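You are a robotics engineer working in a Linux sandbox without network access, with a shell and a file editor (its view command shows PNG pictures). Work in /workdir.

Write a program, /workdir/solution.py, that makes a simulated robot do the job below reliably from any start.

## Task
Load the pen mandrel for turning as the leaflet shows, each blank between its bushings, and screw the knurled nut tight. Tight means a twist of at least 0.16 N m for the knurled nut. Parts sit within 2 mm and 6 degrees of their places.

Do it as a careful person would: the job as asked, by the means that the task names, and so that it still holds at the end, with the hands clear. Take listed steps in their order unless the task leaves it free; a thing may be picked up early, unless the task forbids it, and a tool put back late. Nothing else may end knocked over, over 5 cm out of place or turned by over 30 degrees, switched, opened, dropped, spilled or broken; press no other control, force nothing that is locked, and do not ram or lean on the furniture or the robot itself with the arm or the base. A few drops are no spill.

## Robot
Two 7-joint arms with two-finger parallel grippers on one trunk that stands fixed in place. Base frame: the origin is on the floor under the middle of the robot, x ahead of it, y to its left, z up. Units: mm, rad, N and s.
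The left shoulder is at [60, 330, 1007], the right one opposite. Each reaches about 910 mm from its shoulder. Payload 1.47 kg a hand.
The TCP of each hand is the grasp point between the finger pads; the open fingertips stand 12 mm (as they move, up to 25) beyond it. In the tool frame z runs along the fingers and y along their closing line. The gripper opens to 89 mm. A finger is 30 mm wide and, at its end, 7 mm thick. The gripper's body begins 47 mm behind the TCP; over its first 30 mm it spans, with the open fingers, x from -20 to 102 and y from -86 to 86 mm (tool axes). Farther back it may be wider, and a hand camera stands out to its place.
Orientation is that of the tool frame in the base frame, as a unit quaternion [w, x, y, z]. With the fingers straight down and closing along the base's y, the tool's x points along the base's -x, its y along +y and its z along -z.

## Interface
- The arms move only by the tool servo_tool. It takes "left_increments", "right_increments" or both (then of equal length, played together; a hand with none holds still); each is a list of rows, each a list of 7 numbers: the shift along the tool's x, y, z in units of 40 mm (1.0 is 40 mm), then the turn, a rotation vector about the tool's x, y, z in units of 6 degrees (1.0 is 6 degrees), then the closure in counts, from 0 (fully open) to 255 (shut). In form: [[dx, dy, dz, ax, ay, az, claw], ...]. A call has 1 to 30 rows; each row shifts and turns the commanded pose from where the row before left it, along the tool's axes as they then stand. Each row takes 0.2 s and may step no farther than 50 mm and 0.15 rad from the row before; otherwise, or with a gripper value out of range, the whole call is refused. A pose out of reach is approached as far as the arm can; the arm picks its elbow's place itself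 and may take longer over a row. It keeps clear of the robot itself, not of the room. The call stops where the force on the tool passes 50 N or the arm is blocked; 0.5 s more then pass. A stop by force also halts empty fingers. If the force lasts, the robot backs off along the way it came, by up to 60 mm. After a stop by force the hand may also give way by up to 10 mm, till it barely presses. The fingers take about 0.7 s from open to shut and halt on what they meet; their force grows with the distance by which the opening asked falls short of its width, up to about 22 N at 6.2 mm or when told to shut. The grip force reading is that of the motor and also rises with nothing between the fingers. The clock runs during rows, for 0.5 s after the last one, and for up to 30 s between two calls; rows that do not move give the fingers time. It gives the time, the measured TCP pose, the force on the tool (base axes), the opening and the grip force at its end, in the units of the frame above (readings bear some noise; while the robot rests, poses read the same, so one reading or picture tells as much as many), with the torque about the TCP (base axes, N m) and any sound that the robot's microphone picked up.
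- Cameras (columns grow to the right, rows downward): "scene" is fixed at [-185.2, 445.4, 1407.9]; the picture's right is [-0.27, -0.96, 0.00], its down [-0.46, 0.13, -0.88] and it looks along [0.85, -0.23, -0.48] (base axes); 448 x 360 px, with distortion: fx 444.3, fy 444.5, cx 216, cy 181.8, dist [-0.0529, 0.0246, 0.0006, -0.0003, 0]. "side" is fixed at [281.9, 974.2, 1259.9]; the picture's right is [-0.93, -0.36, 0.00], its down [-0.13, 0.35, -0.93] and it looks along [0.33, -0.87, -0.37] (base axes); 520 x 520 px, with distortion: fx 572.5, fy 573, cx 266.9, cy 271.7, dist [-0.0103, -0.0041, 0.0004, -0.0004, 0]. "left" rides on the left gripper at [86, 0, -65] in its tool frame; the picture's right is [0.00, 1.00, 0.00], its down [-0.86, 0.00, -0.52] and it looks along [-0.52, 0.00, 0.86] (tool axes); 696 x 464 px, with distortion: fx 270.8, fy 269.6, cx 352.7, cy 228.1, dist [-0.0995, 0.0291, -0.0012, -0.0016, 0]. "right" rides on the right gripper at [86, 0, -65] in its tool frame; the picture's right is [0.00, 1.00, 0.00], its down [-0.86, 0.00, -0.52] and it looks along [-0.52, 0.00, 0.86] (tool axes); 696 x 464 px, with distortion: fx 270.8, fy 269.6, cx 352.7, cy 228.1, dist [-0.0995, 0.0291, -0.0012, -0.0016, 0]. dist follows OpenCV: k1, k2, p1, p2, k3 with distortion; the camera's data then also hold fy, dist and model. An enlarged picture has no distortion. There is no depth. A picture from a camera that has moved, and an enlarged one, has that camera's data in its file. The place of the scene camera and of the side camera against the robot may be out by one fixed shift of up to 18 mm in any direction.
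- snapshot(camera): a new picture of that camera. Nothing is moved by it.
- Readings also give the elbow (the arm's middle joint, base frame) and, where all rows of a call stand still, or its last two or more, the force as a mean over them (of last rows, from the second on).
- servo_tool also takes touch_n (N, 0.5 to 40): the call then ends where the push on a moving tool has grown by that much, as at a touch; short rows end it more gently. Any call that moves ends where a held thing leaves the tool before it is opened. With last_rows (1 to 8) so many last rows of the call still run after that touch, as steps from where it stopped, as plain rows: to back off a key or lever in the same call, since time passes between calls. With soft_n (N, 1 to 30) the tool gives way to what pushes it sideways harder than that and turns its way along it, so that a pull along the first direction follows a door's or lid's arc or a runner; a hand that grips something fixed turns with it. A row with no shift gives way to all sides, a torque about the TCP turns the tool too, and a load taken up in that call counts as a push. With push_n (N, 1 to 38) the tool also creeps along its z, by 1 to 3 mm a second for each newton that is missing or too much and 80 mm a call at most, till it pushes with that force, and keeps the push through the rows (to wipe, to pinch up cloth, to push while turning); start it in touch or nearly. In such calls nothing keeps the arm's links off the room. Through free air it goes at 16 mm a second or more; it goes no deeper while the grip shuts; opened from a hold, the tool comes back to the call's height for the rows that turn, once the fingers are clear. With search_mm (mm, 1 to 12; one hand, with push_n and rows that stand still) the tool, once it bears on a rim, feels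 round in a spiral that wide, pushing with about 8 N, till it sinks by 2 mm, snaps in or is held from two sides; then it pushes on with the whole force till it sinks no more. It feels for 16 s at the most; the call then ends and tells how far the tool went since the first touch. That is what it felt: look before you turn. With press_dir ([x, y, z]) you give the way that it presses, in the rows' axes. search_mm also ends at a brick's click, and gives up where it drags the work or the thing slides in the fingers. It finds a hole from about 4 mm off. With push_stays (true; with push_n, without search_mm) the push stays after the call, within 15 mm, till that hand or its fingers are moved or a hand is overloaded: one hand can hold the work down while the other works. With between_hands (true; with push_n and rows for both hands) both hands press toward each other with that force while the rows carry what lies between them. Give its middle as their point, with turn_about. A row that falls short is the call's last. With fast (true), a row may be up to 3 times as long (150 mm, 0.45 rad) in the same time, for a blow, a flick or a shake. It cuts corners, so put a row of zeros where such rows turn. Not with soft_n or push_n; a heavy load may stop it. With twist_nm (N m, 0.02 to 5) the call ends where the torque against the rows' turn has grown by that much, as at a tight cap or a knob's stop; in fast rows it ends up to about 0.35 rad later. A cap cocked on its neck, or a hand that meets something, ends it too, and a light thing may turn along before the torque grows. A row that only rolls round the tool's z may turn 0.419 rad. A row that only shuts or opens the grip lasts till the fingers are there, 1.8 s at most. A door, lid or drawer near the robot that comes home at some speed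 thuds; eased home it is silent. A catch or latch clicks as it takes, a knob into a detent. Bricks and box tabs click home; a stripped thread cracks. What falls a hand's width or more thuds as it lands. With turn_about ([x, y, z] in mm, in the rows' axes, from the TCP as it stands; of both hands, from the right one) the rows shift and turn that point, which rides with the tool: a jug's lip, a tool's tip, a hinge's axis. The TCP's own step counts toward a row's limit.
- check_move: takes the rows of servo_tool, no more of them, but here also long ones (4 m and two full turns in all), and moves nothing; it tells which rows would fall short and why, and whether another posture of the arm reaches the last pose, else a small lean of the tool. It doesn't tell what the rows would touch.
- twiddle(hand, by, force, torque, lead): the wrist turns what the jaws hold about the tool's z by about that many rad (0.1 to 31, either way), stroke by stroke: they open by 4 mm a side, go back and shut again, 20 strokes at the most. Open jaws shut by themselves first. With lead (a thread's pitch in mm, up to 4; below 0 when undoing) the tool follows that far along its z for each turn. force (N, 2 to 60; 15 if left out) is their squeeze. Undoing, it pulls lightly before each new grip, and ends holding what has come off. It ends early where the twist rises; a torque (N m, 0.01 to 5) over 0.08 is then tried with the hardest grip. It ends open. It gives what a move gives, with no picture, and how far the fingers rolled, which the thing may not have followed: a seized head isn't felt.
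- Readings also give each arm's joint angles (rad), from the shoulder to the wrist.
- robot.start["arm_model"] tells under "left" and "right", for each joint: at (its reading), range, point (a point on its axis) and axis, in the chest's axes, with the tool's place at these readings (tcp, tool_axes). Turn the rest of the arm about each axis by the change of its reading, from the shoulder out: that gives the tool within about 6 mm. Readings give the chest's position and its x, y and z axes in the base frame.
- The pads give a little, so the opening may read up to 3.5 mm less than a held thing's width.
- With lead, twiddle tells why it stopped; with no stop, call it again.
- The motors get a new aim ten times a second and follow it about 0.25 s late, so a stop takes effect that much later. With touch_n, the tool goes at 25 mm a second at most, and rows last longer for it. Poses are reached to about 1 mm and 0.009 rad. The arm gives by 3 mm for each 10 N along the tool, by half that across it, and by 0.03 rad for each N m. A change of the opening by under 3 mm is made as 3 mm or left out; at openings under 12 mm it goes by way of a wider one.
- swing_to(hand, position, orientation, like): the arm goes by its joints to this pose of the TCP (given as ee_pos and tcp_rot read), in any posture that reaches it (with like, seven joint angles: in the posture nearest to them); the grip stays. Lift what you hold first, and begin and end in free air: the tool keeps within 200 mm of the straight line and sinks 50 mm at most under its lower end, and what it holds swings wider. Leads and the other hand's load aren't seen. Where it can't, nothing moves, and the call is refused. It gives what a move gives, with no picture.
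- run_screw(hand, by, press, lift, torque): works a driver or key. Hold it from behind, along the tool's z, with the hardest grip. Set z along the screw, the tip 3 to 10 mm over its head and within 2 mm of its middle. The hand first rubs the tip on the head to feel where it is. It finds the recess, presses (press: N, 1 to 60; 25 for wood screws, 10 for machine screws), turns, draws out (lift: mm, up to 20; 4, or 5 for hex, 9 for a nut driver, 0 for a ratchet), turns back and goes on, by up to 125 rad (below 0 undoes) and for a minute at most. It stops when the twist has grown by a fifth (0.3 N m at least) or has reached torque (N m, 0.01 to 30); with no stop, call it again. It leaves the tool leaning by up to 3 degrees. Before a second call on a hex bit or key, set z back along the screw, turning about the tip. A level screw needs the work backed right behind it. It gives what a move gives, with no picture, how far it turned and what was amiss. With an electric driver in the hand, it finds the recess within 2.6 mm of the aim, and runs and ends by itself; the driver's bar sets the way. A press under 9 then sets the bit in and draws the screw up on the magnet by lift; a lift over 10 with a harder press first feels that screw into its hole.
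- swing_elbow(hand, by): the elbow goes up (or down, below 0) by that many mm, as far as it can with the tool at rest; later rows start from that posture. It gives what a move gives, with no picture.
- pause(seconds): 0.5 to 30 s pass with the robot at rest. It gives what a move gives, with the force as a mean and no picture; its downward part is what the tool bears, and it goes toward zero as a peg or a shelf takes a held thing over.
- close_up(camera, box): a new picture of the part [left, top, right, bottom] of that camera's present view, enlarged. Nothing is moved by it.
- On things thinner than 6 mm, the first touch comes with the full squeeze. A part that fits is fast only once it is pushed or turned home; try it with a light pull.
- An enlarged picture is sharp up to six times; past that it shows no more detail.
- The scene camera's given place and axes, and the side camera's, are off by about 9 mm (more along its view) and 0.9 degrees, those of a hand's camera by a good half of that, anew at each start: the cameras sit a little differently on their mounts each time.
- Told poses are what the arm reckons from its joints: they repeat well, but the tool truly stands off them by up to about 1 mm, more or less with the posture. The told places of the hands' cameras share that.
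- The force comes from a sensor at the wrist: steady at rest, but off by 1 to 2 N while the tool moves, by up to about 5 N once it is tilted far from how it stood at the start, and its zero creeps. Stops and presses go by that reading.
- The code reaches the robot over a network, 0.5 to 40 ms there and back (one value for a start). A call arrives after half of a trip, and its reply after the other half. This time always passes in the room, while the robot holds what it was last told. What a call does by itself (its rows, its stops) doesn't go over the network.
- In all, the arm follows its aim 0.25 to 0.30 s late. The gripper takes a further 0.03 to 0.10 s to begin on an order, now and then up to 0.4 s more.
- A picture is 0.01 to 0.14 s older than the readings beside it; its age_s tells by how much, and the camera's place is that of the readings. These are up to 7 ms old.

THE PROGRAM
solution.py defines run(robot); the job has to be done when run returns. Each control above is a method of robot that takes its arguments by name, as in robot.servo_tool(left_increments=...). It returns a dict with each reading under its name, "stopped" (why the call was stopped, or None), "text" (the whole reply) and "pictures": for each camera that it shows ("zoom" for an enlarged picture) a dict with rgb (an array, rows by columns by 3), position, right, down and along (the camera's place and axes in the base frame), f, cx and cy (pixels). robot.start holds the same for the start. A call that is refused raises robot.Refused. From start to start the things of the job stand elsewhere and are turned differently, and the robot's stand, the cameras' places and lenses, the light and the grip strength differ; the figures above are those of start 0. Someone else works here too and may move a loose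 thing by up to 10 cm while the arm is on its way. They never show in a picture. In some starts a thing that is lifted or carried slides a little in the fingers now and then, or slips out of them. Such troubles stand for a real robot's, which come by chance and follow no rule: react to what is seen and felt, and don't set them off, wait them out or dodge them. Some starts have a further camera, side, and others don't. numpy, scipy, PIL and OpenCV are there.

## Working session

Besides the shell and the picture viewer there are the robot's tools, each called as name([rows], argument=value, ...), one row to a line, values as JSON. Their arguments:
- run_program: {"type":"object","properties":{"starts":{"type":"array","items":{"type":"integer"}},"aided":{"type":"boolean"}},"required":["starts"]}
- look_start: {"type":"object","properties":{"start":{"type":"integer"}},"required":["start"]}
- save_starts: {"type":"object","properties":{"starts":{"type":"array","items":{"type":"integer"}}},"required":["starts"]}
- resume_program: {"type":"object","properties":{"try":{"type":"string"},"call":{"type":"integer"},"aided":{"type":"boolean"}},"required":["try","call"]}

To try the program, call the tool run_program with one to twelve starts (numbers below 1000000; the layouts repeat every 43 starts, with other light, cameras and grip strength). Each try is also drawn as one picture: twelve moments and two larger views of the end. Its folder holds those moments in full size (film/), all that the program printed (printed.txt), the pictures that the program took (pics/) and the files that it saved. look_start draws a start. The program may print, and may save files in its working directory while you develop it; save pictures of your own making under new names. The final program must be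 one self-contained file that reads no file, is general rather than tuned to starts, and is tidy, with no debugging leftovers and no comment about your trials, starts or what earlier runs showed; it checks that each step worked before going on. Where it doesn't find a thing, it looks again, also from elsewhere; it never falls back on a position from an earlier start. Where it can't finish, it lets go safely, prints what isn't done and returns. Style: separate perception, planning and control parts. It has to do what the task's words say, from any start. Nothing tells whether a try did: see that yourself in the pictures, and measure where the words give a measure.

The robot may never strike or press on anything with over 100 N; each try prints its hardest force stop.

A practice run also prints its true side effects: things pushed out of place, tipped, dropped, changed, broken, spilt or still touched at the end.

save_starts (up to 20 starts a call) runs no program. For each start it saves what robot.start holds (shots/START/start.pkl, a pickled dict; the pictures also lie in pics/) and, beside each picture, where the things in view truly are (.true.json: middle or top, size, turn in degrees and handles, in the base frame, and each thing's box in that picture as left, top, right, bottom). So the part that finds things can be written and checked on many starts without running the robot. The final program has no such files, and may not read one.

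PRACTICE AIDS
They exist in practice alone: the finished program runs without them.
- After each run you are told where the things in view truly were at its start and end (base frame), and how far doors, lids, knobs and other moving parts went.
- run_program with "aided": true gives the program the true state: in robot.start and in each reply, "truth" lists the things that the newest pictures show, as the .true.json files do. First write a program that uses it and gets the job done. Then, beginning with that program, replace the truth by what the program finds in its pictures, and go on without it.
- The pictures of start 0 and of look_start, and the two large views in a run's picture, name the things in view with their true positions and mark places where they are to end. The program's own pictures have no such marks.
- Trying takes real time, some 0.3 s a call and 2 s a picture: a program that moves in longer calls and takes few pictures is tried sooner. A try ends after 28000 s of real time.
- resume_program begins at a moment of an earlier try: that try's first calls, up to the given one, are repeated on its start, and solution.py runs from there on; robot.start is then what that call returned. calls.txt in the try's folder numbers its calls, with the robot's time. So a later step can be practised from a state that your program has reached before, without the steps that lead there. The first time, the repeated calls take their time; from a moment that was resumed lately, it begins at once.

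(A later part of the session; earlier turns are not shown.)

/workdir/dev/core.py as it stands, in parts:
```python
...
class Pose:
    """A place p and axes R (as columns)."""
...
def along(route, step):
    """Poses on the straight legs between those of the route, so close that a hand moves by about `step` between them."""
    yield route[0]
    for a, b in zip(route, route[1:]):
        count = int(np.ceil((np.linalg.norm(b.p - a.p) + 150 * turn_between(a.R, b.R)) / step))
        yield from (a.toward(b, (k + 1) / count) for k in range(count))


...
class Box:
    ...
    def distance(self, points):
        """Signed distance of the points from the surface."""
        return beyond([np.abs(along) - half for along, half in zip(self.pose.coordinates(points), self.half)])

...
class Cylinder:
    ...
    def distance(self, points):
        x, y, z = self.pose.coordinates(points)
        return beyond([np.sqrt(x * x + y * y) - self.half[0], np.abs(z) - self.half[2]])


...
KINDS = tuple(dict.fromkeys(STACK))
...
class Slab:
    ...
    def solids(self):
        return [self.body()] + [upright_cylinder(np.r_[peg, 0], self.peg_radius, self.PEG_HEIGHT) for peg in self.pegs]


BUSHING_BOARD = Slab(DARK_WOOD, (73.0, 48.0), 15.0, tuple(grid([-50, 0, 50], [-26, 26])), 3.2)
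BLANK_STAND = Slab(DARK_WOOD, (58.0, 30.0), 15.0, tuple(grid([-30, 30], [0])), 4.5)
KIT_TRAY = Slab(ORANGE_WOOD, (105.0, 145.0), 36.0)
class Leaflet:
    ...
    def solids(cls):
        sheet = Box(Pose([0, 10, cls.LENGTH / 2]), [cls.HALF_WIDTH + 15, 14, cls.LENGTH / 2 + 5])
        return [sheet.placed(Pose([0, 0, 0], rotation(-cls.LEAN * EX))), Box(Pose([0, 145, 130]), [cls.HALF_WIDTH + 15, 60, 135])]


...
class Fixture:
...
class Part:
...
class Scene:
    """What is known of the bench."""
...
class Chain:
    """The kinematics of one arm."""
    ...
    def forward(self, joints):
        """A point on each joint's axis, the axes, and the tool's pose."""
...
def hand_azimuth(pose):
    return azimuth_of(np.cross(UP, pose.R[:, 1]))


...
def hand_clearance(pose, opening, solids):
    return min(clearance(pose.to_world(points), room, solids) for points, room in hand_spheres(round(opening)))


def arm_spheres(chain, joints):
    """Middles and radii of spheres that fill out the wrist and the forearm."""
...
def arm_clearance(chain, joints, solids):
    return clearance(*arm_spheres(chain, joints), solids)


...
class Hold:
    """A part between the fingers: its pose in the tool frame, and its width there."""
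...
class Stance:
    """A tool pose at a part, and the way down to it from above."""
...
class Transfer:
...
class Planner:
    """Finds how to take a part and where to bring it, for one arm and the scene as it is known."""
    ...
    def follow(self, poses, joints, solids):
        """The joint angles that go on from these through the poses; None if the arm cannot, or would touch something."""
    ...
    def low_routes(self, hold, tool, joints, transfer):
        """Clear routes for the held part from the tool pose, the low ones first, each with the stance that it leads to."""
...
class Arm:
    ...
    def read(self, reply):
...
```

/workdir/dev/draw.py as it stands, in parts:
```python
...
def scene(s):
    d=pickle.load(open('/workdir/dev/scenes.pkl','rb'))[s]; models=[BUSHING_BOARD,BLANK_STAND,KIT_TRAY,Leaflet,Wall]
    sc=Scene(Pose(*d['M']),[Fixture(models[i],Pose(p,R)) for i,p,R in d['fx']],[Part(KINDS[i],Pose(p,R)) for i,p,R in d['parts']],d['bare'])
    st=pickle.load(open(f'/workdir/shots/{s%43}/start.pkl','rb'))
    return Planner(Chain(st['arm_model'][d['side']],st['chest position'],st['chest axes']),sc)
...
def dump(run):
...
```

run_program(starts=[213,302,303,304,305,306,307,308,309,310], aided=true)

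```text
start 213: the simulator could not run this start; take another

start 302: the program ran to its end; ended at 572 s after 259 calls; force stops 0; side effects: none; picture: runs/036_start302/film.png
truly, at the start (base frame, mm): spacer middle [649.0, -134.0, 752.0], turned 5.0 degrees; steel bushing middle [568.0, -71.0, 754.0], turned -77.0 degrees; long pen blank middle [783.0, -382.0, 774.0], turned -129.0 degrees; brass bushing middle [579.0, -120.0, 758.0], turned -77.0 degrees; short pen blank middle [751.0, -455.0, 769.0], turned -116.0 degrees; black bushing middle [592.0, -221.0, 738.0], turned 14.0 degrees; spacer middle [578.0, -369.0, 737.0], turned 137.0 degrees; knurled nut middle [649.0, -172.0, 752.0], turned 94.0 degrees; bushing board middle [605.0, -114.0, 743.0], turned -77.0 degrees
truly, at the end (base frame, mm): spacer middle [688.0, -250.0, 771.0], turned 68.0 degrees; steel bushing middle [688.0, -250.0, 787.0], turned -79.0 degrees; long pen blank middle [688.0, -250.0, 819.0], turned -90.0 degrees; brass bushing middle [688.0, -250.0, 854.0], turned -86.0 degrees; short pen blank middle [688.0, -250.0, 884.0], turned -90.0 degrees; black bushing middle [688.0, -250.0, 910.0], turned 60.0 degrees; spacer middle [688.0, -250.0, 927.0], turned 137.0 degrees; knurled nut middle [688.0, -250.0, 942.0], turned -5.0 degrees
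The mandrel is loaded and its nut is tight.

start 303: the program crashed; ended at 305 s after 199 calls; force stops 0; side effects: pen spacer0 is still touched; picture: runs/036_start303/film.png
truly, at the start (base frame, mm): spacer middle [736.0, -42.0, 737.0], turned 91.0 degrees; steel bushing middle [656.0, -1.0, 754.0], turned -94.0 degrees; long pen blank middle [682.0, -376.0, 774.0], turned -96.0 degrees; brass bushing middle [652.0, -51.0, 758.0], turned -94.0 degrees; short pen blank middle [686.0, -431.0, 769.0], turned -65.0 degrees; black bushing middle [663.0, -93.0, 754.0], turned -75.0 degrees; spacer middle [543.0, -113.0, 737.0], turned -79.0 degrees; knurled nut middle [700.0, -105.0, 752.0], turned -94.0 degrees
truly, at the end (base frame, mm): spacer middle [686.0, -250.0, 1012.0], turned 91.0 degrees; steel bushing middle [688.0, -250.0, 787.0], turned -104.0 degrees; long pen blank middle [688.0, -250.0, 819.0], turned -90.0 degrees; brass bushing middle [688.0, -250.0, 854.0], turned -125.0 degrees; short pen blank middle [688.0, -250.0, 884.0], turned 0.0 degrees; black bushing middle [688.0, -250.0, 910.0], turned -75.0 degrees; spacer middle [688.0, -250.0, 771.0], turned -79.0 degrees; knurled nut middle [699.0, -105.0, 752.0], turned -94.0 degrees; mandrel leaflet middle [915.0, -354.0, 863.0], turned -97.0 degrees; blank stand middle [680.0, -423.0, 743.0], turned -82.0 degrees; bushing board middle [677.0, -53.0, 743.0], turned -94.0 degrees
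Traceback (most recent call last):
  File "solution.py", line 2468, in run
    try: _run(Spy())
         ~~~~^^^^^^^
  File "solution.py", line 2370, in run
    job.load()
    ~~~~~~~~^^
  File "solution.py", line 2284, in load
    self.fetch()
    ~~~~~~~~~~^^
  File "solution.py", line 2391, in w
    try: r=f(*a,**k)
           ~^^^^^^^^
  File "solution.py", line 2326, in fetch
    if self.handler.shift(part, transfer) and transfer.threads:
       ~~~~~~~~~~~~~~~~~~^^^^^^^^^^^^^^^^
  File "solution.py", line 2078, in shift
    put(self.carry(transfer))
        ~~~~~~~~~~^^^^^^^^^^
  File "solution.py", line 2391, in w
    try: r=f(*a,**k)
           ~^^^^^^^^
  File "solution.py", line 2133, in carry
    arm.raise_elbow(arm.chain.solve(arm.pose, arm.joints))
    ~~~~~~~~~~~~~~~^^^^^^^^^^^^^^^^^^^^^^^^^^^^^^^^^^^^^^^
  File "solution.py", line 2395, in w
    s=show(r,*a,**k) if show else None
      ~~~~^^^^^^^^^^
  File "solution.py", line 2440, in <lambda>
    traced(Arm,'raise_elbow',lambda r,arm,q: STATE['job'].handler and STATE['job'].handler.hold and np.abs(arm.joints-q).max()>.3 and f"wanted {q} got {arm.joints}")
                                                                                                           ~~~~~~~~~~^~
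TypeError: unsupported operand type(s) for -: 'float' and 'NoneType'

start 304: the program ran to its end; ended at 593 s after 267 calls; force stops 0; side effects: none; picture: runs/036_start304/film.png
truly, at the start (base frame, mm): spacer middle [610.0, 273.0, 737.0], turned -10.0 degrees; steel bushing middle [476.0, 409.0, 754.0], turned -46.0 degrees; long pen blank middle [717.0, 183.0, 741.0], turned 101.0 degrees; brass bushing middle [511.0, 373.0, 758.0], turned -46.0 degrees; short pen blank middle [835.0, 130.0, 769.0], turned -24.0 degrees; black bushing middle [546.0, 337.0, 754.0], turned -46.0 degrees; spacer middle [435.0, 343.0, 737.0], turned 11.0 degrees; knurled nut middle [583.0, 373.0, 752.0], turned -46.0 degrees
truly, at the end (base frame, mm): spacer middle [663.0, 310.0, 771.0], turned -28.0 degrees; steel bushing middle [663.0, 310.0, 787.0], turned -90.0 degrees; long pen blank middle [663.0, 310.0, 819.0], turned 44.0 degrees; brass bushing middle [663.0, 310.0, 854.0], turned -56.0 degrees; short pen blank middle [663.0, 310.0, 884.0], turned 45.0 degrees; black bushing middle [663.0, 310.0, 910.0], turned -55.0 degrees; spacer middle [663.0, 309.0, 927.0], turned -34.0 degrees; knurled nut middle [663.0, 310.0, 942.0], turned 169.0 degrees
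The mandrel is loaded and its nut is tight.

start 305: the program ran to its end; ended at 546 s after 262 calls; force stops 0; side effects: none; picture: runs/036_start305/film.png
truly, at the start (base frame, mm): spacer middle [669.0, 76.0, 737.0], turned 120.0 degrees; steel bushing middle [683.0, 7.0, 754.0], turned -73.0 degrees; long pen blank middle [612.0, -212.0, 774.0], turned 57.0 degrees; brass bushing middle [697.0, -41.0, 758.0], turned -73.0 degrees; short pen blank middle [585.0, -309.0, 769.0], turned -38.0 degrees; black bushing middle [711.0, -89.0, 754.0], turned -73.0 degrees; spacer middle [568.0, 44.0, 737.0], turned 13.0 degrees; knurled nut middle [761.0, -74.0, 752.0], turned -73.0 degrees
truly, at the end (base frame, mm): spacer middle [688.0, -200.0, 927.0], turned 120.0 degrees; steel bushing middle [688.0, -200.0, 787.0], turned -105.0 degrees; long pen blank middle [688.0, -200.0, 819.0], turned 90.0 degrees; brass bushing middle [688.0, -200.0, 854.0], turned -75.0 degrees; short pen blank middle [688.0, -200.0, 884.0], turned 0.0 degrees; black bushing middle [688.0, -200.0, 910.0], turned -102.0 degrees; spacer middle [688.0, -200.0, 771.0], turned 10.0 degrees; knurled nut middle [688.0, -200.0, 942.0], turned 127.0 degrees
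The mandrel is loaded and its nut is tight.

start 306: the program ran to its end; ended at 543 s after 388 calls; force stops 0; side effects: none; picture: runs/036_start306/film.png
truly, at the start (base frame, mm): spacer middle [740.0, 327.0, 737.0], turned 74.0 degrees; steel bushing middle [467.0, 425.0, 754.0], turned -15.0 degrees; long pen blank middle [702.0, 172.0, 774.0], turned -56.0 degrees; brass bushing middle [493.0, 427.0, 758.0], turned 12.0 degrees; short pen blank middle [736.0, 122.0, 769.0], turned -56.0 degrees; black bushing middle [563.0, 399.0, 754.0], turned -15.0 degrees; spacer middle [426.0, 405.0, 737.0], turned -48.0 degrees; knurled nut middle [577.0, 449.0, 752.0], turned -15.0 degrees
truly, at the end (base frame, mm): spacer middle [664.0, 310.0, 771.0], turned -60.0 degrees; steel bushing middle [664.0, 310.0, 787.0], turned 0.0 degrees; long pen blank middle [663.0, 310.0, 819.0], turned -45.0 degrees; brass bushing middle [663.0, 310.0, 854.0], turned 0.0 degrees; short pen blank middle [663.0, 310.0, 884.0], turned -45.0 degrees; black bushing middle [663.0, 310.0, 910.0], turned -36.0 degrees; spacer middle [426.0, 405.0, 737.0], turned -48.0 degrees; knurled nut middle [577.0, 449.0, 752.0], turned -15.0 degrees
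Not done: the spacer cannot be found. Still to be fitted: spacer, knurled nut.

start 307: the simulator could not run this start; take another

start 308: the program ran to its end; ended at 552 s after 249 calls; force stops 0; side effects: none; picture: runs/036_start308/film.png
truly, at the start (base frame, mm): spacer middle [641.0, 408.0, 737.0], turned -100.0 degrees; steel bushing middle [477.0, 431.0, 754.0], turned -47.0 degrees; long pen blank middle [758.0, 208.0, 774.0], turned 23.0 degrees; brass bushing middle [521.0, 410.0, 758.0], turned 168.0 degrees; short pen blank middle [782.0, 131.0, 769.0], turned 36.0 degrees; black bushing middle [545.0, 358.0, 754.0], turned -47.0 degrees; spacer middle [643.0, 175.0, 737.0], turned -171.0 degrees; knurled nut middle [583.0, 394.0, 752.0], turned -47.0 degrees
truly, at the end (base frame, mm): spacer middle [664.0, 309.0, 771.0], turned -80.0 degrees; steel bushing middle [663.0, 310.0, 788.0], turned -93.0 degrees; long pen blank middle [663.0, 310.0, 819.0], turned 45.0 degrees; brass bushing middle [663.0, 310.0, 854.0], turned 118.0 degrees; short pen blank middle [664.0, 310.0, 884.0], turned 45.0 degrees; black bushing middle [663.0, 310.0, 910.0], turned -61.0 degrees; spacer middle [663.0, 310.0, 927.0], turned -156.0 degrees; knurled nut middle [663.0, 310.0, 941.0], turned -169.0 degrees
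The mandrel is loaded and its nut is tight.

start 309: the program ran to its end; ended at 749 s after 370 calls; force stops 0; side effects: none; picture: runs/036_start309/film.png
truly, at the start (base frame, mm): spacer middle [658.0, 407.0, 737.0], turned -42.0 degrees; steel bushing middle [470.0, 474.0, 754.0], turned -57.0 degrees; long pen blank middle [723.0, 143.0, 774.0], turned -83.0 degrees; brass bushing middle [497.0, 432.0, 758.0], turned -57.0 degrees; short pen blank middle [731.0, 83.0, 769.0], turned -83.0 degrees; black bushing middle [559.0, 330.0, 739.0], turned 73.0 degrees; spacer middle [674.0, 419.0, 737.0], turned 125.0 degrees; knurled nut middle [588.0, 412.0, 752.0], turned 121.0 degrees; bushing board middle [519.0, 446.0, 743.0], turned -57.0 degrees; kit tray middle [363.0, 624.0, 748.0], turned -45.0 degrees
truly, at the end (base frame, mm): spacer middle [663.0, 310.0, 927.0], turned -7.0 degrees; steel bushing middle [663.0, 310.0, 787.0], turned -103.0 degrees; long pen blank middle [663.0, 310.0, 819.0], turned -45.0 degrees; brass bushing middle [663.0, 310.0, 854.0], turned -73.0 degrees; short pen blank middle [663.0, 310.0, 884.0], turned -45.0 degrees; black bushing middle [664.0, 310.0, 910.0], turned 58.0 degrees; spacer middle [663.0, 310.0, 771.0], turned 141.0 degrees; knurled nut middle [663.0, 310.0, 942.0], turned -24.0 degrees
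The mandrel is loaded and its nut is tight.

start 310: the simulator could not run this start; take another
```

```bash
cd /workdir; ls runs | grep 036; ls runs/036_start213 runs/036_start307 runs/036_start310 2>&1 | head -30; for s in 213 307 310; do tail -3 runs/036_start$s/log.txt | cut -c1-200; tail -2 runs/036_start$s/calls.txt; done 2>&1; free -m; df -h /workdir /tmp | cat
```

```text
036_start213
036_start302
036_start303
036_start304
036_start305
036_start306
036_start307
036_start308
036_start309
036_start310
runs/036_start213:
log.txt
pics
printed.txt
solution.py

runs/036_start307:
log.txt
pics
printed.txt
solution.py

runs/036_start310:
log.txt
pics
printed.txt
solution.py
[214   351s] on_rod spacer [-1.1   0.24] err [ -0.39   0.25 155.9 ] true tilt 0
[235   360s] find_all knurled nut [645. -79. 752.] 0deg 0.49; spacer [ 590. -508.  738.] 0deg 0.62
[235   360s] transfer spacer: tilt 62 az 4 c 0.1 way 1 w 15+16 -> rod tilt 62 az 3 c 0.0 way 1 drop 0
tail: cannot open 'runs/036_start213/calls.txt' for reading: No such file or directory
[241   382s] resting 0.54 shift [-0.32 -0.15  0.49] turn 0.0 lean 0 err [0.68 0.78 1.37] true tilt 0
[241   382s] resting 0.35 shift [-0.24 -0.31  0.13] turn 0.0 lean 180 err [0.76 0.61 1.01] true tilt 0
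[249   390s] can_follow True lift 20 across 203 turn 0 back 103
tail: cannot open 'runs/036_start307/calls.txt' for reading: No such file or directory
[220   316s] transfer brass bushing NONE
[220   316s] TROUBLE in fetch : the brass bushing cannot be taken where it lies
[222   322s] on_rod brass bushing [13.6  0.2] err [ 50.2   35.89 115.73] true tilt 90
tail: cannot open 'runs/036_start310/calls.txt' for reading: No such file or directory
               total        used        free      shared  buff/cache   available
Mem:            3984         362        3381          13         466        3622
Swap:              0           0           0
Filesystem      Size  Used Avail Use% Mounted on
/dev/vda        252G  4.7G   77G   6% /
/dev/vda        252G  4.7G   77G   6% /
```

```bash
cd /workdir && python3 dev/dig.py 036 | grep -v "raise_elbow\|find_tip" | cut -c1-200 | awk 'NR<100'
```

```text
== 036_start213
[ 17    28s] calibrate [ 687.61 -199.75  747.9 ] yaw 90.0 mount [-3.94 -4.35  9.65] [-0.17 -0.26  0.2 ] views 6 anchors 0
[ 33    36s]  survey  n=8
[ 33    36s] transfer spacer: tilt 0 az -40 c 7.1 way 2 w 15+5 -> bench lean 0 tilt -0 az -10 c 0.1 way 1 drop 0
[ 45    64s] descend HIGH carry
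[116   181s] between_fingers 0.52 shift [-6.37  0.34 -1.52] turn [-0.01  6.7   0.05] err [-4.72  1.04  4.17] true tilt 1
[118   184s] between_fingers 0.49 shift [ 5.17 -0.65 -3.05] turn [-0.05 -7.96 -0.1 ] err [-0.55  0.52 -0.39] true tilt 8
[149   233s] touch_down True over goal 99.9
[150   244s] feel_down over goal 19.6 lateral [-0.57 -0.33] F [-1.67 -0.31  0.48]
[152   247s] touch_down True over goal 6.6
[211   345s] resting 0.10 shift [5.68 4.58 0.03] turn 0.0 lean 0 err [-0.58 -3.21 -0.07] true tilt 0
[211   345s] TROUBLE in take : the spacer is no longer where it was
[235   360s]  survey  n=2
   rod -0.2:0.72 0.4:0.70 1.0:0.60 0.1:0.72 0.1:0.74 -0.2:0.72 -1.1:0.24 | flips 0.49/0.21 0.57/0.39 | twiddle 0.0 | lifts 35 35 35 35 20 20
== 036_start302
[ 33    34s]  survey black bushing [ 591. -220.  738.] 90deg 0.32 n=8
[ 53    78s] touch_down True over goal 176.7
[ 54    91s] feel_down over goal 96.6 lateral [-0.47 -0.1 ] F [-0.77  0.93  0.45]
[171   282s] identify black bushing 0.30 [ 591.5 -219.8  737.7] lean 90 err [-0.5  1.2 -0.3] true tilt 90
[259   572s] END loaded 8 cpu 75
   rod 1.0:0.69 0.7:0.71 -0.8:0.60 0.1:0.73 -0.2:0.70 -0.2:0.74 0.1:0.68 7.6:0.68 0.7:0.71 | flips 0.46/0.21 0.46/0.12 0.60/0.39 | twiddle 33.5 | lifts 35 35 20 20 20 35 20 20
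== 036_start303
[ 33    35s]  survey  n=8
[187   284s] transfer spacer: tilt 45 az -23 c 7.6 way 1 w 15+16 -> rod tilt 45 az -8 c 0.1 way 1 drop 0
   rod 0.4:0.72 0.1:0.69 1.0:0.69 1.3:0.72 0.7:0.73 0.1:0.75 | flips 0.47/0.24 0.55/0.36 | twiddle 0.0 | lifts 35 35 20 35 20 20 55
== 036_start304
[ 33    35s]  survey long blank [720. 181. 738.] 90deg 0.61 n=8
[ 54    75s] touch_down True over goal 177.9
[ 55    84s] feel_down over goal 98.3 lateral [-0.74 -0.15] F [0.26 0.48 1.07]
[ 83   127s] touch_down True over goal 162.0
[ 84   136s] feel_down over goal 82.5 lateral [-0.71 -0.21] F [0.33 0.7  0.96]
[ 97   159s] identify long blank 0.64 [718.07 181.71 738.82] lean 90 err [ 1.07 -1.29 -2.18] true tilt 90
[120   198s] touch_down True over goal 4.5
[224   374s] touch_down True over goal 21.6
[267   592s] END loaded 8 cpu 69
   rod -0.8:0.69 -0.5:0.73 -3.5:0.73 -1.7:0.77 -0.5:0.70 -0.5:0.75 -0.8:0.73 7.0:0.68 0.1:0.72 | flips 0.52/0.24 0.64/0.53 0.52/0.31 | twiddle 33.5 | lifts 35 35 35 35 20 20 35 20
== 036_start305
[ 33    36s]  survey  n=8
[262   546s] END loaded 8 cpu 59
   rod 2.5:0.75 0.4:0.75 2.8:0.71 0.4:0.75 -0.2:0.74 0.4:0.74 0.4:0.70 8.2:0.69 1.3:0.70 | flips 0.51/0.26 0.62/0.53 0.54/0.33 | twiddle 33.5 | lifts 35 20 20 35 20 20 35 20
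== 036_start306
[ 33    35s]  survey  n=7
[ 33    35s] transfer spacer: tilt 45 az 91 c 3.9 way 2 w 15+7 -> rod tilt 45 az -43 c 4.1 way 1 drop 45
[ 49    75s] descend HIGH carry
[ 57    84s] touch_down True over goal 176.5
[ 58    97s] feel_down over goal 96.2 lateral [0.34 0.26] F [-0.01  0.05 -0.3 ]
[ 86   139s] touch_down True over goal 162.4
[ 87   148s] feel_down over goal 83.5 lateral [-0.04  0.17] F [-0.4   0.15 -0.09]
[141   232s] touch_down True over goal 7.2
[197   317s] TROUBLE in fetch : the spacer cannot be found
[220   327s]  survey  n=1
[220   327s] TROUBLE in fetch : the spacer cannot be found
[243   346s]  survey  n=1
[243   346s] TROUBLE in fetch : the spacer cannot be found
[261   360s]  survey spacer [659. 316. 755.] 0deg 0.19 n=2
[268   384s] identify spacer 0.08 [659.98 317.86 755.36] lean 90 err [ -4.02   7.86 -15.64] true tilt 0
[268   384s] TROUBLE in fetch : the spacer cannot be taken where it lies
[291   402s]  survey  n=1
[291   402s] TROUBLE in fetch : the spacer cannot be found
[314   432s]  survey  n=1
[314   432s] TROUBLE in fetch : the spacer cannot be found
[332   460s]  survey spacer [658. 317. 755.] 90deg 0.19 n=2
[339   484s] identify spacer 0.06 [662.8  312.78 757.24] lean 19 err [ -1.2    2.78 -13.76] true tilt 0
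[339   484s] TROUBLE in fetch : the spacer cannot be taken where it lies
[362   502s]  survey  n=1
[362   502s] TROUBLE in fetch : the spacer cannot be found
[385   529s]  survey  n=1
[385   529s] TROUBLE in fetch : the spacer cannot be found
[385   529s] report the spacer cannot be found
[387   543s] END loaded 6 cpu 145
   rod -0.2:0.77 0.4:0.72 1.3:0.75 0.4:0.72 -0.8:0.75 -0.5:0.79 8.8:0.18 9.7:0.18 8.5:0.18 9.4:0.18 7.9:0.17 8.8:0.19 9.4:0.17 8.8:0.18 | flips 0.48/0.21 0.59/0.42 | twiddle 0.0 | lifts 35 35 20 20 20
== 036_start307
[ 33    35s]  survey  n=8
[ 55    73s] touch_down True over goal 177.0
[ 56    86s] feel_down over goal 96.7 lateral [-0.15 -0.22] F [-0.5  -0.04  0.01]
[ 82   128s] touch_down True over goal 162.2
[ 83   136s] feel_down over goal 82.9 lateral [ 0.2  -0.42] F [-0.73 -0.7   0.4 ]
[ 89   148s] transfer long blank: tilt 12 az -58 c 0.6 way 1 w 22+16 -> bench lean 0 tilt 12 az -7 c 0.1 way 1 drop 0
   rod 0.4:0.73 -0.2:0.73 -2.0:0.76 0.4:0.75 0.4:0.76 0.1:0.74 0.1:0.62 | flips 0.52/0.26 0.55/0.39 0.54/0.35 | twiddle 0.0 | lifts 55 20 80 55 35 20 20 35 20
== 036_start308
[ 33    37s]  survey  n=8
[ 33    37s] transfer spacer: tilt 45 az -38 c 0.7 way 1 w 15+16 -> rod tilt 45 az 2 c 3.6 way 1 drop 45
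[249   552s] END loaded 8 cpu 58
   rod -1.1:0.76 -0.5:0.71 1.0:0.70 -0.8:0.65 -0.2:0.72 -0.2:0.78 -0.5:0.68 7.0:0.59 -0.8:0.59 | flips 0.49/0.24 0.56/0.34 0.52/0.30 | twiddle 39.3 | lifts 35 35 20 35 20 20 20 35
== 036_start309
[ 33    37s]  survey spacer [659. 407. 736.] 90deg 0.47 n=8
[ 40    57s] identify spacer 0.49 [658.63 406.9  734.79] lean 90 err [ 0.63 -0.1  -2.21] true tilt 90
[ 40    57s] transfer spacer: tilt -0 az 41 c 2.1 way 1 w 15+16 -> rod tilt 90 az -75 c 3.2 way 1 drop 30
[ 54    79s] servo_tool stopped: stopped in row 23 (left hand): the arm was blocked; the commanded pose is now the measured one
[ 54    79s] TROUBLE in carry : the hand was held up: stopped in row 23 (left hand): the arm was blocked; the commanded pose is now the measured one
[ 56    85s] descend HIGH carry
[ 58    87s] between_fingers 0.34 shift [-0.51 -0.02  0.25] turn [ 0.06 -0.84 -0.15] err [-0.21  0.08 -1.44] true tilt 70
[ 85   108s]  survey spacer [622. 500. 736.] 90deg 0.50 n=8
[105   146s] touch_down True over goal 176.7
[106   159s] feel_down over goal 96.7 lateral [0.03 0.18] F [0.07 0.61 1.44]
[187   293s] touch_down True over goal 100.8
[188   304s] feel_down over goal 21.0 lateral [ 0.12 -0.04] F [-0.06  0.33  2.47]
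[253   403s] identify spacer 0.48 [622.65 499.92 735.52] lean 90 err [ 0.65 -0.08 -1.48] true tilt 90
[253   403s] transfer spacer: tilt 15 az 1 c 0.1 way 1 w 15+16 -> bench lean 90 tilt 15 az -15 c 0.2 way 1 drop 0
```

```bash
cd /workdir && dmesg 2>/dev/null | tail -5; python3 dev/dig.py 036_start309 036_start310| grep -v "raise_elbow\|find_tip" | cut -c1-200 | tail -n +18; ls runs/036_start306/pics | head -8; ls -la --time-style=full-iso runs/036_start{213,307,310}/log.txt runs/036_start*/film.png | awk '{print $7,$9}'; cat dev/draw.py
```

```text
[301   471s]  survey spacer [685. 216. 736.] 90deg 0.52 n=2
[308   494s] identify spacer 0.48 [685.61 215.66 735.61] lean 90 err [-0.39 -0.34 -1.39] true tilt 90
[370   749s] END loaded 8 cpu 94
   rod -3.5:0.12 0.1:0.76 -0.2:0.75 2.2:0.72 0.4:0.72 0.1:0.69 -0.5:0.69 -2.0:0.22 -0.8:0.82 7.3:0.56 0.7:0.54 | flips 0.55/0.25 0.69/0.55 0.59/0.40 | twiddle 33.5 | lifts 55 35 35 20 20 20 35 110 20 
== 036_start310
[ 33    35s]  survey  n=8
[ 33    35s] transfer spacer: tilt -12 az -152 c 4.0 way 1 w 15+16 -> bench lean 0 tilt -12 az -11 c 0.1 way 1 drop 0
[ 47    72s] descend HIGH carry
[ 50    75s] servo_tool stopped: stopped in row 4 (right hand): the held thing left the tool; the commanded pose is now the measured one
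[ 50    75s] TROUBLE in set_down : the spacer slipped out of the fingers
[ 74    92s]  survey spacer [ 523. -499.  737.] 90deg 0.44 n=8
[168   249s] servo_tool stopped: stopped in row 11 (right hand): the held thing left the tool; the commanded pose is now the measured one
[168   249s] TROUBLE in carry : the brass bushing slipped out of the fingers
[192   267s]  survey brass bushing [ 637. -236.  738.] 90deg 0.22; spacer [ 524. -499.  737.] 90deg 0.47 n=5
[197   287s] identify brass bushing 0.27 [ 636.07 -236.85  738.2 ] lean 90 err [-0.93 -0.85  0.2 ] true tilt 90
[197   287s] transfer brass bushing NONE
[197   287s] TROUBLE in fetch : the brass bushing cannot be taken where it lies
[215   300s]  survey brass bushing [ 637. -236.  738.] 90deg 0.21; spacer [ 523. -498.  737.] 90deg 0.40 n=5
[220   316s] identify brass bushing 0.25 [ 636.14 -236.89  737.81] lean 90 err [-0.86 -0.89 -0.19] true tilt 90
[220   316s] transfer brass bushing NONE
[220   316s] TROUBLE in fetch : the brass bushing cannot be taken where it lies
   rod -3.5:0.17 1.0:0.71 0.4:0.68 0.7:0.55 13.9:0.20 13.9:0.19 13.6:0.20 | flips 0.46/0.24 | twiddle 0.0 | lifts 20 35 20 35
000_left.json
000_left.png
000_right.json
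000_right.png
000_scene.json
000_scene.png
000_side.json
000_side.png
21:57:26.279082781 runs/036_start213/log.txt
00:00:00.000000000 runs/036_start302/film.png
00:00:00.000000000 runs/036_start303/film.png
00:00:00.000000000 runs/036_start304/film.png
00:00:00.000000000 runs/036_start305/film.png
00:00:00.000000000 runs/036_start306/film.png
21:57:32.711083016 runs/036_start307/log.txt
00:00:00.000000000 runs/036_start308/film.png
00:00:00.000000000 runs/036_start309/film.png
21:57:16.795082434 runs/036_start310/log.txt
import sys; sys.path.insert(0,'/workdir/dev')
from core import *
import pickle,glob
np.set_printoptions(suppress=True,precision=2,linewidth=190)
def overlay(pic,items,scale=1,crop=None,out=None):
    """items: (model,pose,colour)"""
    im=np.ascontiguousarray(pic.rgb[...,::-1]); o=np.zeros(2)
    if crop is not None:
        c=pic.project(crop[0]); h=crop[1]*pic.scale(crop[0]); scale=out/(2*h); o=c-h
        im=cv2.warpAffine(im,np.array([[scale,0,-o[0]*scale],[0,scale,-o[1]*scale]]),(out,out),flags=cv2.INTER_CUBIC)
    elif scale!=1: im=cv2.warpAffine(im,np.array([[scale,0,0],[0,scale,0]],float),(int(im.shape[1]*scale),int(im.shape[0]*scale)),flags=cv2.INTER_CUBIC)
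    for model,pose,col in items:
        loc,_=pic.outline(model,pose,1.5)
        if len(loc):
            for x,y in (pic.project(pose.to_world(loc))-o)*scale: cv2.circle(im,(int(x*16),int(y*16)),10,col,-1,cv2.LINE_AA,4)
    return im
def sheet(ims,cols,name):
    ims=list(ims)
    while len(ims)%cols: ims.append(np.zeros_like(ims[0]))
    cv2.imwrite('/workdir/v/'+name,np.vstack([np.hstack(ims[i:i+cols]) for i in range(0,len(ims),cols)]))
def label(im,t,y=12):
    cv2.putText(im,t,(3,y),cv2.FONT_HERSHEY_SIMPLEX,0.4,(0,255,255),1); return im
NAMES={'spacer':SPACER,'steel bushing':STEEL_BUSHING,'long pen blank':LONG_BLANK,'brass bushing':BRASS_BUSHING,'short pen blank':SHORT_BLANK,'black bushing':BLACK_BUSHING,'knurled nut':NUT}
def surveys(): return {int(f.split('start')[1].split('/')[0]):f for f in sorted(glob.glob('/workdir/runs/01[5-7]_start*/survey.pkl')) if 'start86' not in f}
def load(s):
    d=pickle.load(open(surveys()[s],'rb'))
    d['views']=[[Picture(shot,d['mount'],[Box(Pose(p,R),h) for p,R,h in bl]) for shot,bl in v] for v in d['views']]
    d['M']=Pose(*d['M']); tr=[]
    for t in d['truth']:
        if not any(t['name']==o['name'] and np.linalg.norm(np.subtract(t['centre'],o['centre']))<4 for o in tr): tr.append(t)
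    d['truth']=tr; d['by']={t['name']:t for t in tr}
    return d
def true_parts(d):
    dz=d['M'].p[2]-748
    out=[]
    for t in d['truth']:
        if t['name'] in NAMES:
            out.append(Part(NAMES[t['name']],Pose(np.array(t['centre'])+[0,0,dz],rotation(deg(t['yaw'])*UP)@rotation(deg(t['tilt'])*EY))))
    return sorted(out,key=lambda p:KINDS.index(p.kind))
def best_tile(view,p):
    ok=[q for q in view if q.frames(p,15)]
    return min(ok,key=lambda q:np.abs(q.project(p)/q.rgb.shape[1::-1]-.5).max()) if ok else None
def scene(s):
    d=pickle.load(open('/workdir/dev/scenes.pkl','rb'))[s]; models=[BUSHING_BOARD,BLANK_STAND,KIT_TRAY,Leaflet,Wall]
    sc=Scene(Pose(*d['M']),[Fixture(models[i],Pose(p,R)) for i,p,R in d['fx']],[Part(KINDS[i],Pose(p,R)) for i,p,R in d['parts']],d['bare'])
    st=pickle.load(open(f'/workdir/shots/{s%43}/start.pkl','rb'))
    return Planner(Chain(st['arm_model'][d['side']],st['chest position'],st['chest axes']),sc)
def describe(pl,t):
    if not t: return 'NONE'
    def st(a): return f"tilt {np.degrees(np.arctan2(a.tool.R[2,0],-a.tool.R[2,2])):.0f} az {np.degrees(wrap(hand_azimuth(a.tool)-pl.chain.outward(a.tool.p))):.0f} c {a.cost:.1f}"
    return f"{st(t.taking)} w {t.taking.hold.width:.0f}+{t.taking.opening-t.taking.hold.width:.0f} -> {'rod' if t.threads else 'bench lean %.0f'%np.degrees(Part(None,t.placing.part_pose).lean)} {st(t.placing)} drop {t.placing.drop}"
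def topview(pl,centre,half=130,size=330,extra=()):
    sc=pl.scene; M=sc.mandrel; c=M.to_local(centre)[:2]; k=size/2/half; im=np.full((size,size,3),255,np.uint8)
    def px(p): l=M.to_local(p)[...,:2]-c; return np.stack([size/2+k*l[...,0],size/2-k*l[...,1]],-1)
    for so,col in [(s,(0,0,0)) for s in sc.solids()[1:]]+[(s,(0,0,255)) for s in extra]:
        if so.half.max()>1000: continue
        pts=so.pose.to_world(grid(*[[-h,h] for h in so.half])) if isinstance(so,Box) else so.pose.to_world(np.vstack([circle(so.half[0],z,16)[0] for z in(-so.half[2],so.half[2])]))
        cv2.polylines(im,[cv2.convexHull(px(pts).astype(np.int32))],True,col,1)
    d=unit((pl.chain.shoulder-centre)*[1,1,0]); cv2.line(im,tuple(px(centre+d*60).astype(int)),tuple(px(centre+d*130).astype(int)),(0,160,0),1)
    return im
def dump(run):
    D=pickle.load(open(glob.glob(f'/workdir/runs/{run}*/dump.pkl')[0],'rb'))
    for d in D:
        shot,bl,mount=d['pic']; d['pic']=Picture(shot,mount,[Box(Pose(p,R),h) for p,R,h in bl])
        for k in ('pose','tool','M'):
            if k in d: d[k]=Pose(*d[k])
        if 'kind' in d: d['kind']=KINDS[d['kind']]
    return D
```

```bash
cd /workdir && python3 - <<'E'
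p='dev/draw.py'; s=open(p).read()
s=s.replace("    for d in D:\n        shot,bl","    for d in D:\n        if 'pic' not in d: continue\n        shot,bl")
s+='''def routed(d):
    """planner, hold, tool, joints, transfer of a 'route' dump"""
    models=[BUSHING_BOARD,BLANK_STAND,KIT_TRAY,Leaflet,Wall]
    sc=Scene(Pose(*d['M']),[Fixture(models[i],Pose(*p)) for i,p in d['fix']],[Part(KINDS[i],Pose(*p)) for i,p in d['parts']],None,d['loaded'])
    ch=Chain.__new__(Chain); ch.__dict__.update(d['chain']); ch.tool=Pose(*ch.tool)
    hold=Hold(KINDS[d['hold'][0]],Pose(*d['hold'][1]),d['hold'][2]); t,c,w=d['placing']
    return Planner(ch,sc),hold,Pose(*d['tool']),d['joints'],Transfer(None,Stance(hold,Pose(*t),hold.width+8,c,0,[Pose(*x) for x in w]),d['threads'])
'''
open(p,'w').write(s)
E
grep -n "" runs/036_start309/log.txt | sed -n 4,12p | cut -c1-200; sed -n 48,57p runs/036_start309/calls.txt; cat > dev/t3.py <<'E'
import sys; sys.path.insert(0,'/workdir/dev')
from draw import *
D=[d for d in dump('036_start309') if d['tag']=='route']
pl,hold,tool,j,t=routed(D[0]); print(j)
route,placing=next(pl.low_routes(hold,tool,j,t))
for p in route: print(p.p,np.degrees(hand_azimuth(p)),np.degrees(np.arctan2(p.R[2,0],-p.R[2,2])))
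poses=list(along([tool,*route],35)); path=pl.follow(poses,j,pl.scene.solids())
for p,q in zip(poses,path[1:]): print(p.p,q,f'{arm_clearance(pl.chain,q,pl.scene.solids()):.0f} {hand_clearance(p,15,pl.scene.solids()):.0f}', pl.chain.forward(q)[0][[3,5]].round().ravel())
E
python3 dev/t3.py
```

```text
4:[ 40    57s] transfer spacer: tilt -0 az 41 c 2.1 way 1 w 15+16 -> rod tilt 90 az -75 c 3.2 way 1 drop 30
5:[ 44    63s] resting 0.50 shift [-0.33 -0.25  0.99] turn 0.2 lean 90 err [ 0.3  -0.34 -1.22] true tilt 90
6:[ 52    72s] can_follow True lift 55 across 18 turn 141 back 38
7:[ 54    79s] servo_tool stopped: stopped in row 23 (left hand): the arm was blocked; the commanded pose is now the measured one
8:[ 54    79s] TROUBLE in carry : the hand was held up: stopped in row 23 (left hand): the arm was blocked; the commanded pose is now the measured one
9:[ 56    85s] descend HIGH carry
10:[ 58    87s] between_fingers 0.34 shift [-0.51 -0.02  0.25] turn [ 0.06 -0.84 -0.15] err [-0.21  0.08 -1.44] true tilt 70
11:[ 60    92s] touch_down True over goal -30.5
12:[ 64    99s] on_rod spacer [-3.5   0.12] err [ -10.75 -109.33   32.54] true tilt 0
48 68.0 s servo_tool
49 69.3 s servo_tool
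50 70.4 s servo_tool
51 71.6 s servo_tool
52 72.1 s check_move
53 73.6 s servo_tool
54 78.7 s servo_tool
55 81.8 s servo_tool
56 85.3 s swing_to
57 87.3 s servo_tool
[-0.1   0.7  -0.02  1.67  0.01  0.77  0.71]
[654.8 402.  814. ] 47.84019175188958 -3.051657045062693e-10
[641.34 390.06 814.  ] -74.83445610489433 90.19790779034446
[641.34 390.06 981.23] -74.83445610489433 90.19790779034446
[651.41 352.9  981.23] -74.83445610489433 90.19790779034446
[654.8 402.  759. ] [-0.12  0.7  -0.    1.67  0.    0.77  0.71] 10 4 [ 287.  357. 1197.  579.  393. 1006.]
[654.8 402.  786.5] [-0.12  0.65 -0.    1.67  0.    0.83  0.71] 10 10 [ 277.  356. 1209.  579.  393. 1033.]
[654.8 402.  814. ] [-0.12  0.6  -0.    1.66  0.    0.88  0.71] 10 10 [ 268.  355. 1219.  579.  393. 1061.]
[653.68 401.01 814.  ] [-0.14  0.52  0.01  1.83  0.1   0.65  0.49] 10 10 [ 250.  357. 1235.  544.  396. 1048.]
[652.56 400.01 814.  ] [-0.17  0.47  0.03  1.97  0.31  0.45  0.15] 10 10 [ 238.  359. 1244.  516.  396. 1033.]
[651.43 399.02 814.  ] [-0.19  0.45  0.06  2.04  0.7   0.34 -0.35] 10 10 [ 232.  360. 1248.  501.  391. 1024.]
[650.31 398.02 814.  ] [-0.21  0.45  0.06  2.04  1.16  0.37 -0.92] 10 10 [ 231.  362. 1248.  498.  397. 1023.]
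[649.19 397.03 814.  ] [-0.25  0.46  0.05  2.04  1.45  0.5  -1.36] 10 10 [ 232.  371. 1247.  494.  420. 1019.]
[648.07 396.03 814.  ] [-0.32  0.48  0.04  2.04  1.58  0.67 -1.67] 10 10 [ 234.  384. 1242.  487.  451. 1008.]
[646.95 395.04 814.  ] [-0.39  0.53  0.05  2.02  1.61  0.86 -1.89] 10 10 [ 240.  402. 1233.  481.  484.  991.]
[645.82 394.04 814.  ] [-0.46  0.61  0.05  1.97  1.58  1.04 -2.07] 10 10 [ 250.  422. 1217.  479.  516.  969.]
[644.7  393.05 814.  ] [-0.53  0.71  0.06  1.89  1.52  1.22 -2.21] 10 10 [ 261.  442. 1196.  483.  546.  945.]
[643.58 392.05 814.  ] [-0.57  0.82  0.07  1.76  1.44  1.38 -2.32] 10 10 [ 272.  462. 1169.  494.  574.  920.]
[642.46 391.06 814.  ] [-0.6   0.94  0.08  1.61  1.36  1.54 -2.42] 10 10 [ 284.  477. 1136.  510.  597.  896.]
[641.34 390.06 814.  ] [-0.61  1.08  0.09  1.41  1.29  1.69 -2.5 ] 10 10 [ 295.  488. 1098.  532.  617.  874.]
[641.34 390.06 847.45] [-0.6   1.    0.08  1.46  1.3   1.7  -2.47] 10 10 [ 288.  482. 1122.  531.  616.  906.]
[641.34 390.06 880.89] [-0.6   0.92  0.08  1.5   1.31  1.72 -2.43] 10 10 [ 280.  477. 1143.  529.  616.  938.]
[641.34 390.06 914.34] [-0.6   0.85  0.07  1.53  1.33  1.73 -2.39] 10 10 [ 272.  470. 1162.  527.  615.  969.]
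[641.34 390.06 947.79] [-0.6   0.78  0.07  1.55  1.34  1.75 -2.35] 10 10 [ 262.  464. 1179.  524.  614. 1000.]
[641.34 390.06 981.23] [-0.6   0.71  0.06  1.57  1.35  1.76 -2.3 ] 10 10 [ 253.  457. 1194.  522.  614. 1031.]
[646.37 371.48 981.23] [-0.56  0.7   0.06  1.59  1.38  1.73 -2.3 ] 10 10 [ 255.  449. 1198.  527.  595. 1031.]
[651.41 352.9  981.23] [-0.53  0.68  0.06  1.62  1.4   1.71 -2.31] 10 10 [ 256.  441. 1201.  532.  577. 1031.]
```

```bash
cd /workdir && cat > solution.py <<'E'
def run(robot):
    s=robot.start
    print({k:s[k] for k in s if k.startswith('left_')}, s.get('stopped'))
    print(s['text'][:600])
E
```

```text
(no output)
```

resume_program(try="036_start309", call=54)

```text
start 309: the program ran to its end; ended at 79 s after 0 calls; force stops 0; side effects: pen spacer0 is still touched; picture: runs/037_start309/film.png
truly, at the start (base frame, mm): spacer middle [658.0, 407.0, 737.0], turned -42.0 degrees; steel bushing middle [470.0, 474.0, 754.0], turned -57.0 degrees; long pen blank middle [723.0, 143.0, 774.0], turned -83.0 degrees; brass bushing middle [497.0, 432.0, 758.0], turned -57.0 degrees; short pen blank middle [731.0, 83.0, 769.0], turned -83.0 degrees; black bushing middle [559.0, 330.0, 739.0], turned 73.0 degrees; spacer middle [674.0, 419.0, 737.0], turned 125.0 degrees; knurled nut middle [588.0, 412.0, 752.0], turned 121.0 degrees; bushing board middle [519.0, 446.0, 743.0], turned -57.0 degrees; kit tray middle [363.0, 624.0, 748.0], turned -45.0 degrees
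truly, at the end (base frame, mm): spacer middle [649.0, 370.0, 820.0], turned -126.0 degrees; steel bushing middle [470.0, 474.0, 754.0], turned -57.0 degrees; long pen blank middle [723.0, 143.0, 774.0], turned -83.0 degrees; brass bushing middle [497.0, 432.0, 758.0], turned -57.0 degrees; short pen blank middle [731.0, 83.0, 769.0], turned -83.0 degrees; black bushing middle [559.0, 330.0, 739.0], turned 73.0 degrees; spacer middle [674.0, 419.0, 737.0], turned 125.0 degrees; knurled nut middle [588.0, 412.0, 752.0], turned 121.0 degrees; bushing board middle [519.0, 446.0, 743.0], turned -57.0 degrees; mandrel leaflet middle [815.0, 504.0, 863.0], turned -55.0 degrees; blank stand middle [727.0, 113.0, 743.0], turned -83.0 degrees; kit tray middle [365.0, 625.0, 748.0], turned -45.0 degrees
{'left_ee_pos': [641.8, 391.2, 815.5], 'left_tcp_rot': [0.419, 0.603, -0.397, 0.55], 'left_ft_force': [1.3, 0.4, 1.4], 'left_torque': [0.23, 0.18, -0.22], 'left_opening': 15.3, 'left_finger_force': 28.0, 'left_joint angles': [-1.401, 1.689, 1.274, 1.618, 0.003, 0.993, -1.82], 'left_elbow': [158.3, 606.8, 956.9]} stopped in row 23 (left hand): the arm was blocked; the commanded pose is now the measured one
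t: 78.7
left_ee_pos: [641.8, 391.2, 815.5]
left_tcp_rot: [0.419, 0.603, -0.397, 0.55]
left_ft_force: [1.3, 0.4, 1.4]
left_torque: [0.23, 0.18, -0.22]
left_opening: 15.3
left_finger_force: 28.0
left_joint angles: [-1.401, 1.689, 1.274, 1.618, 0.003, 0.993, -1.82]
left_elbow: [158.3, 606.8, 956.9]
right_ee_pos: [309.8, -330.1, 1172.6]
right_tcp_rot: [-0.001, 1.0, 0.001, 0.002]
right_ft_force: [0.0, -0.2, 0.0]
right_torque: [0.02, 0.0, -0.01]
right_opening: 88.8
right_finger_force: 0.1
right_joint angles: [-0.009, -0.681, 0.003, 2.028, 0.005, 1.791, -0.007]
right_elbow: [-84.0, -328.9, 1268.1]
le
```

```bash
cd /workdir && cat >> dev/t3.py <<'E'
q=np.array([-1.401, 1.689, 1.274, 1.618, 0.003, 0.993, -1.82]); pts,r=arm_spheres(pl.chain,q)
print('real',pl.chain.forward(q)[2].p,pl.chain.forward(q)[0][[3,5]])
for i,s in enumerate(pl.scene.solids()):
    d=s.distance(pts)-r
    if d.min()<70: print(i,s.pose.p,s.half,d.min().round(),pts[d.argmin()])
E
python3 dev/t3.py | tail -8
```

```text
[651.41 352.9  981.23] [-0.53  0.68  0.06  1.62  1.4   1.71 -2.31] 10 10 [ 256.  441. 1201.  532.  577. 1031.]
real [641.82 390.74 815.3 ] [[158.33 606.41 957.24]
 [492.5  598.68 849.58]]
0 [663.25 309.67 628.54] [1500. 1500.  100.] 43.0 [482.64 596.61 819.2 ]
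5 [783.98 484.15 857.62] [225.  14. 146.] 30.0 [563.15 615.49 825.52]
8 [362.71 624.55 746.54] [105. 145.  18.] 7.0 [482.64 596.61 819.2 ]
9 [518.74 446.65 736.04] [73.  48.   7.5] 57.0 [482.64 596.61 819.2 ]
14 [513.59 502.77 749.04] [3.2 3.2 5.5] 67.0 [580.75 565.2  823.23]
```

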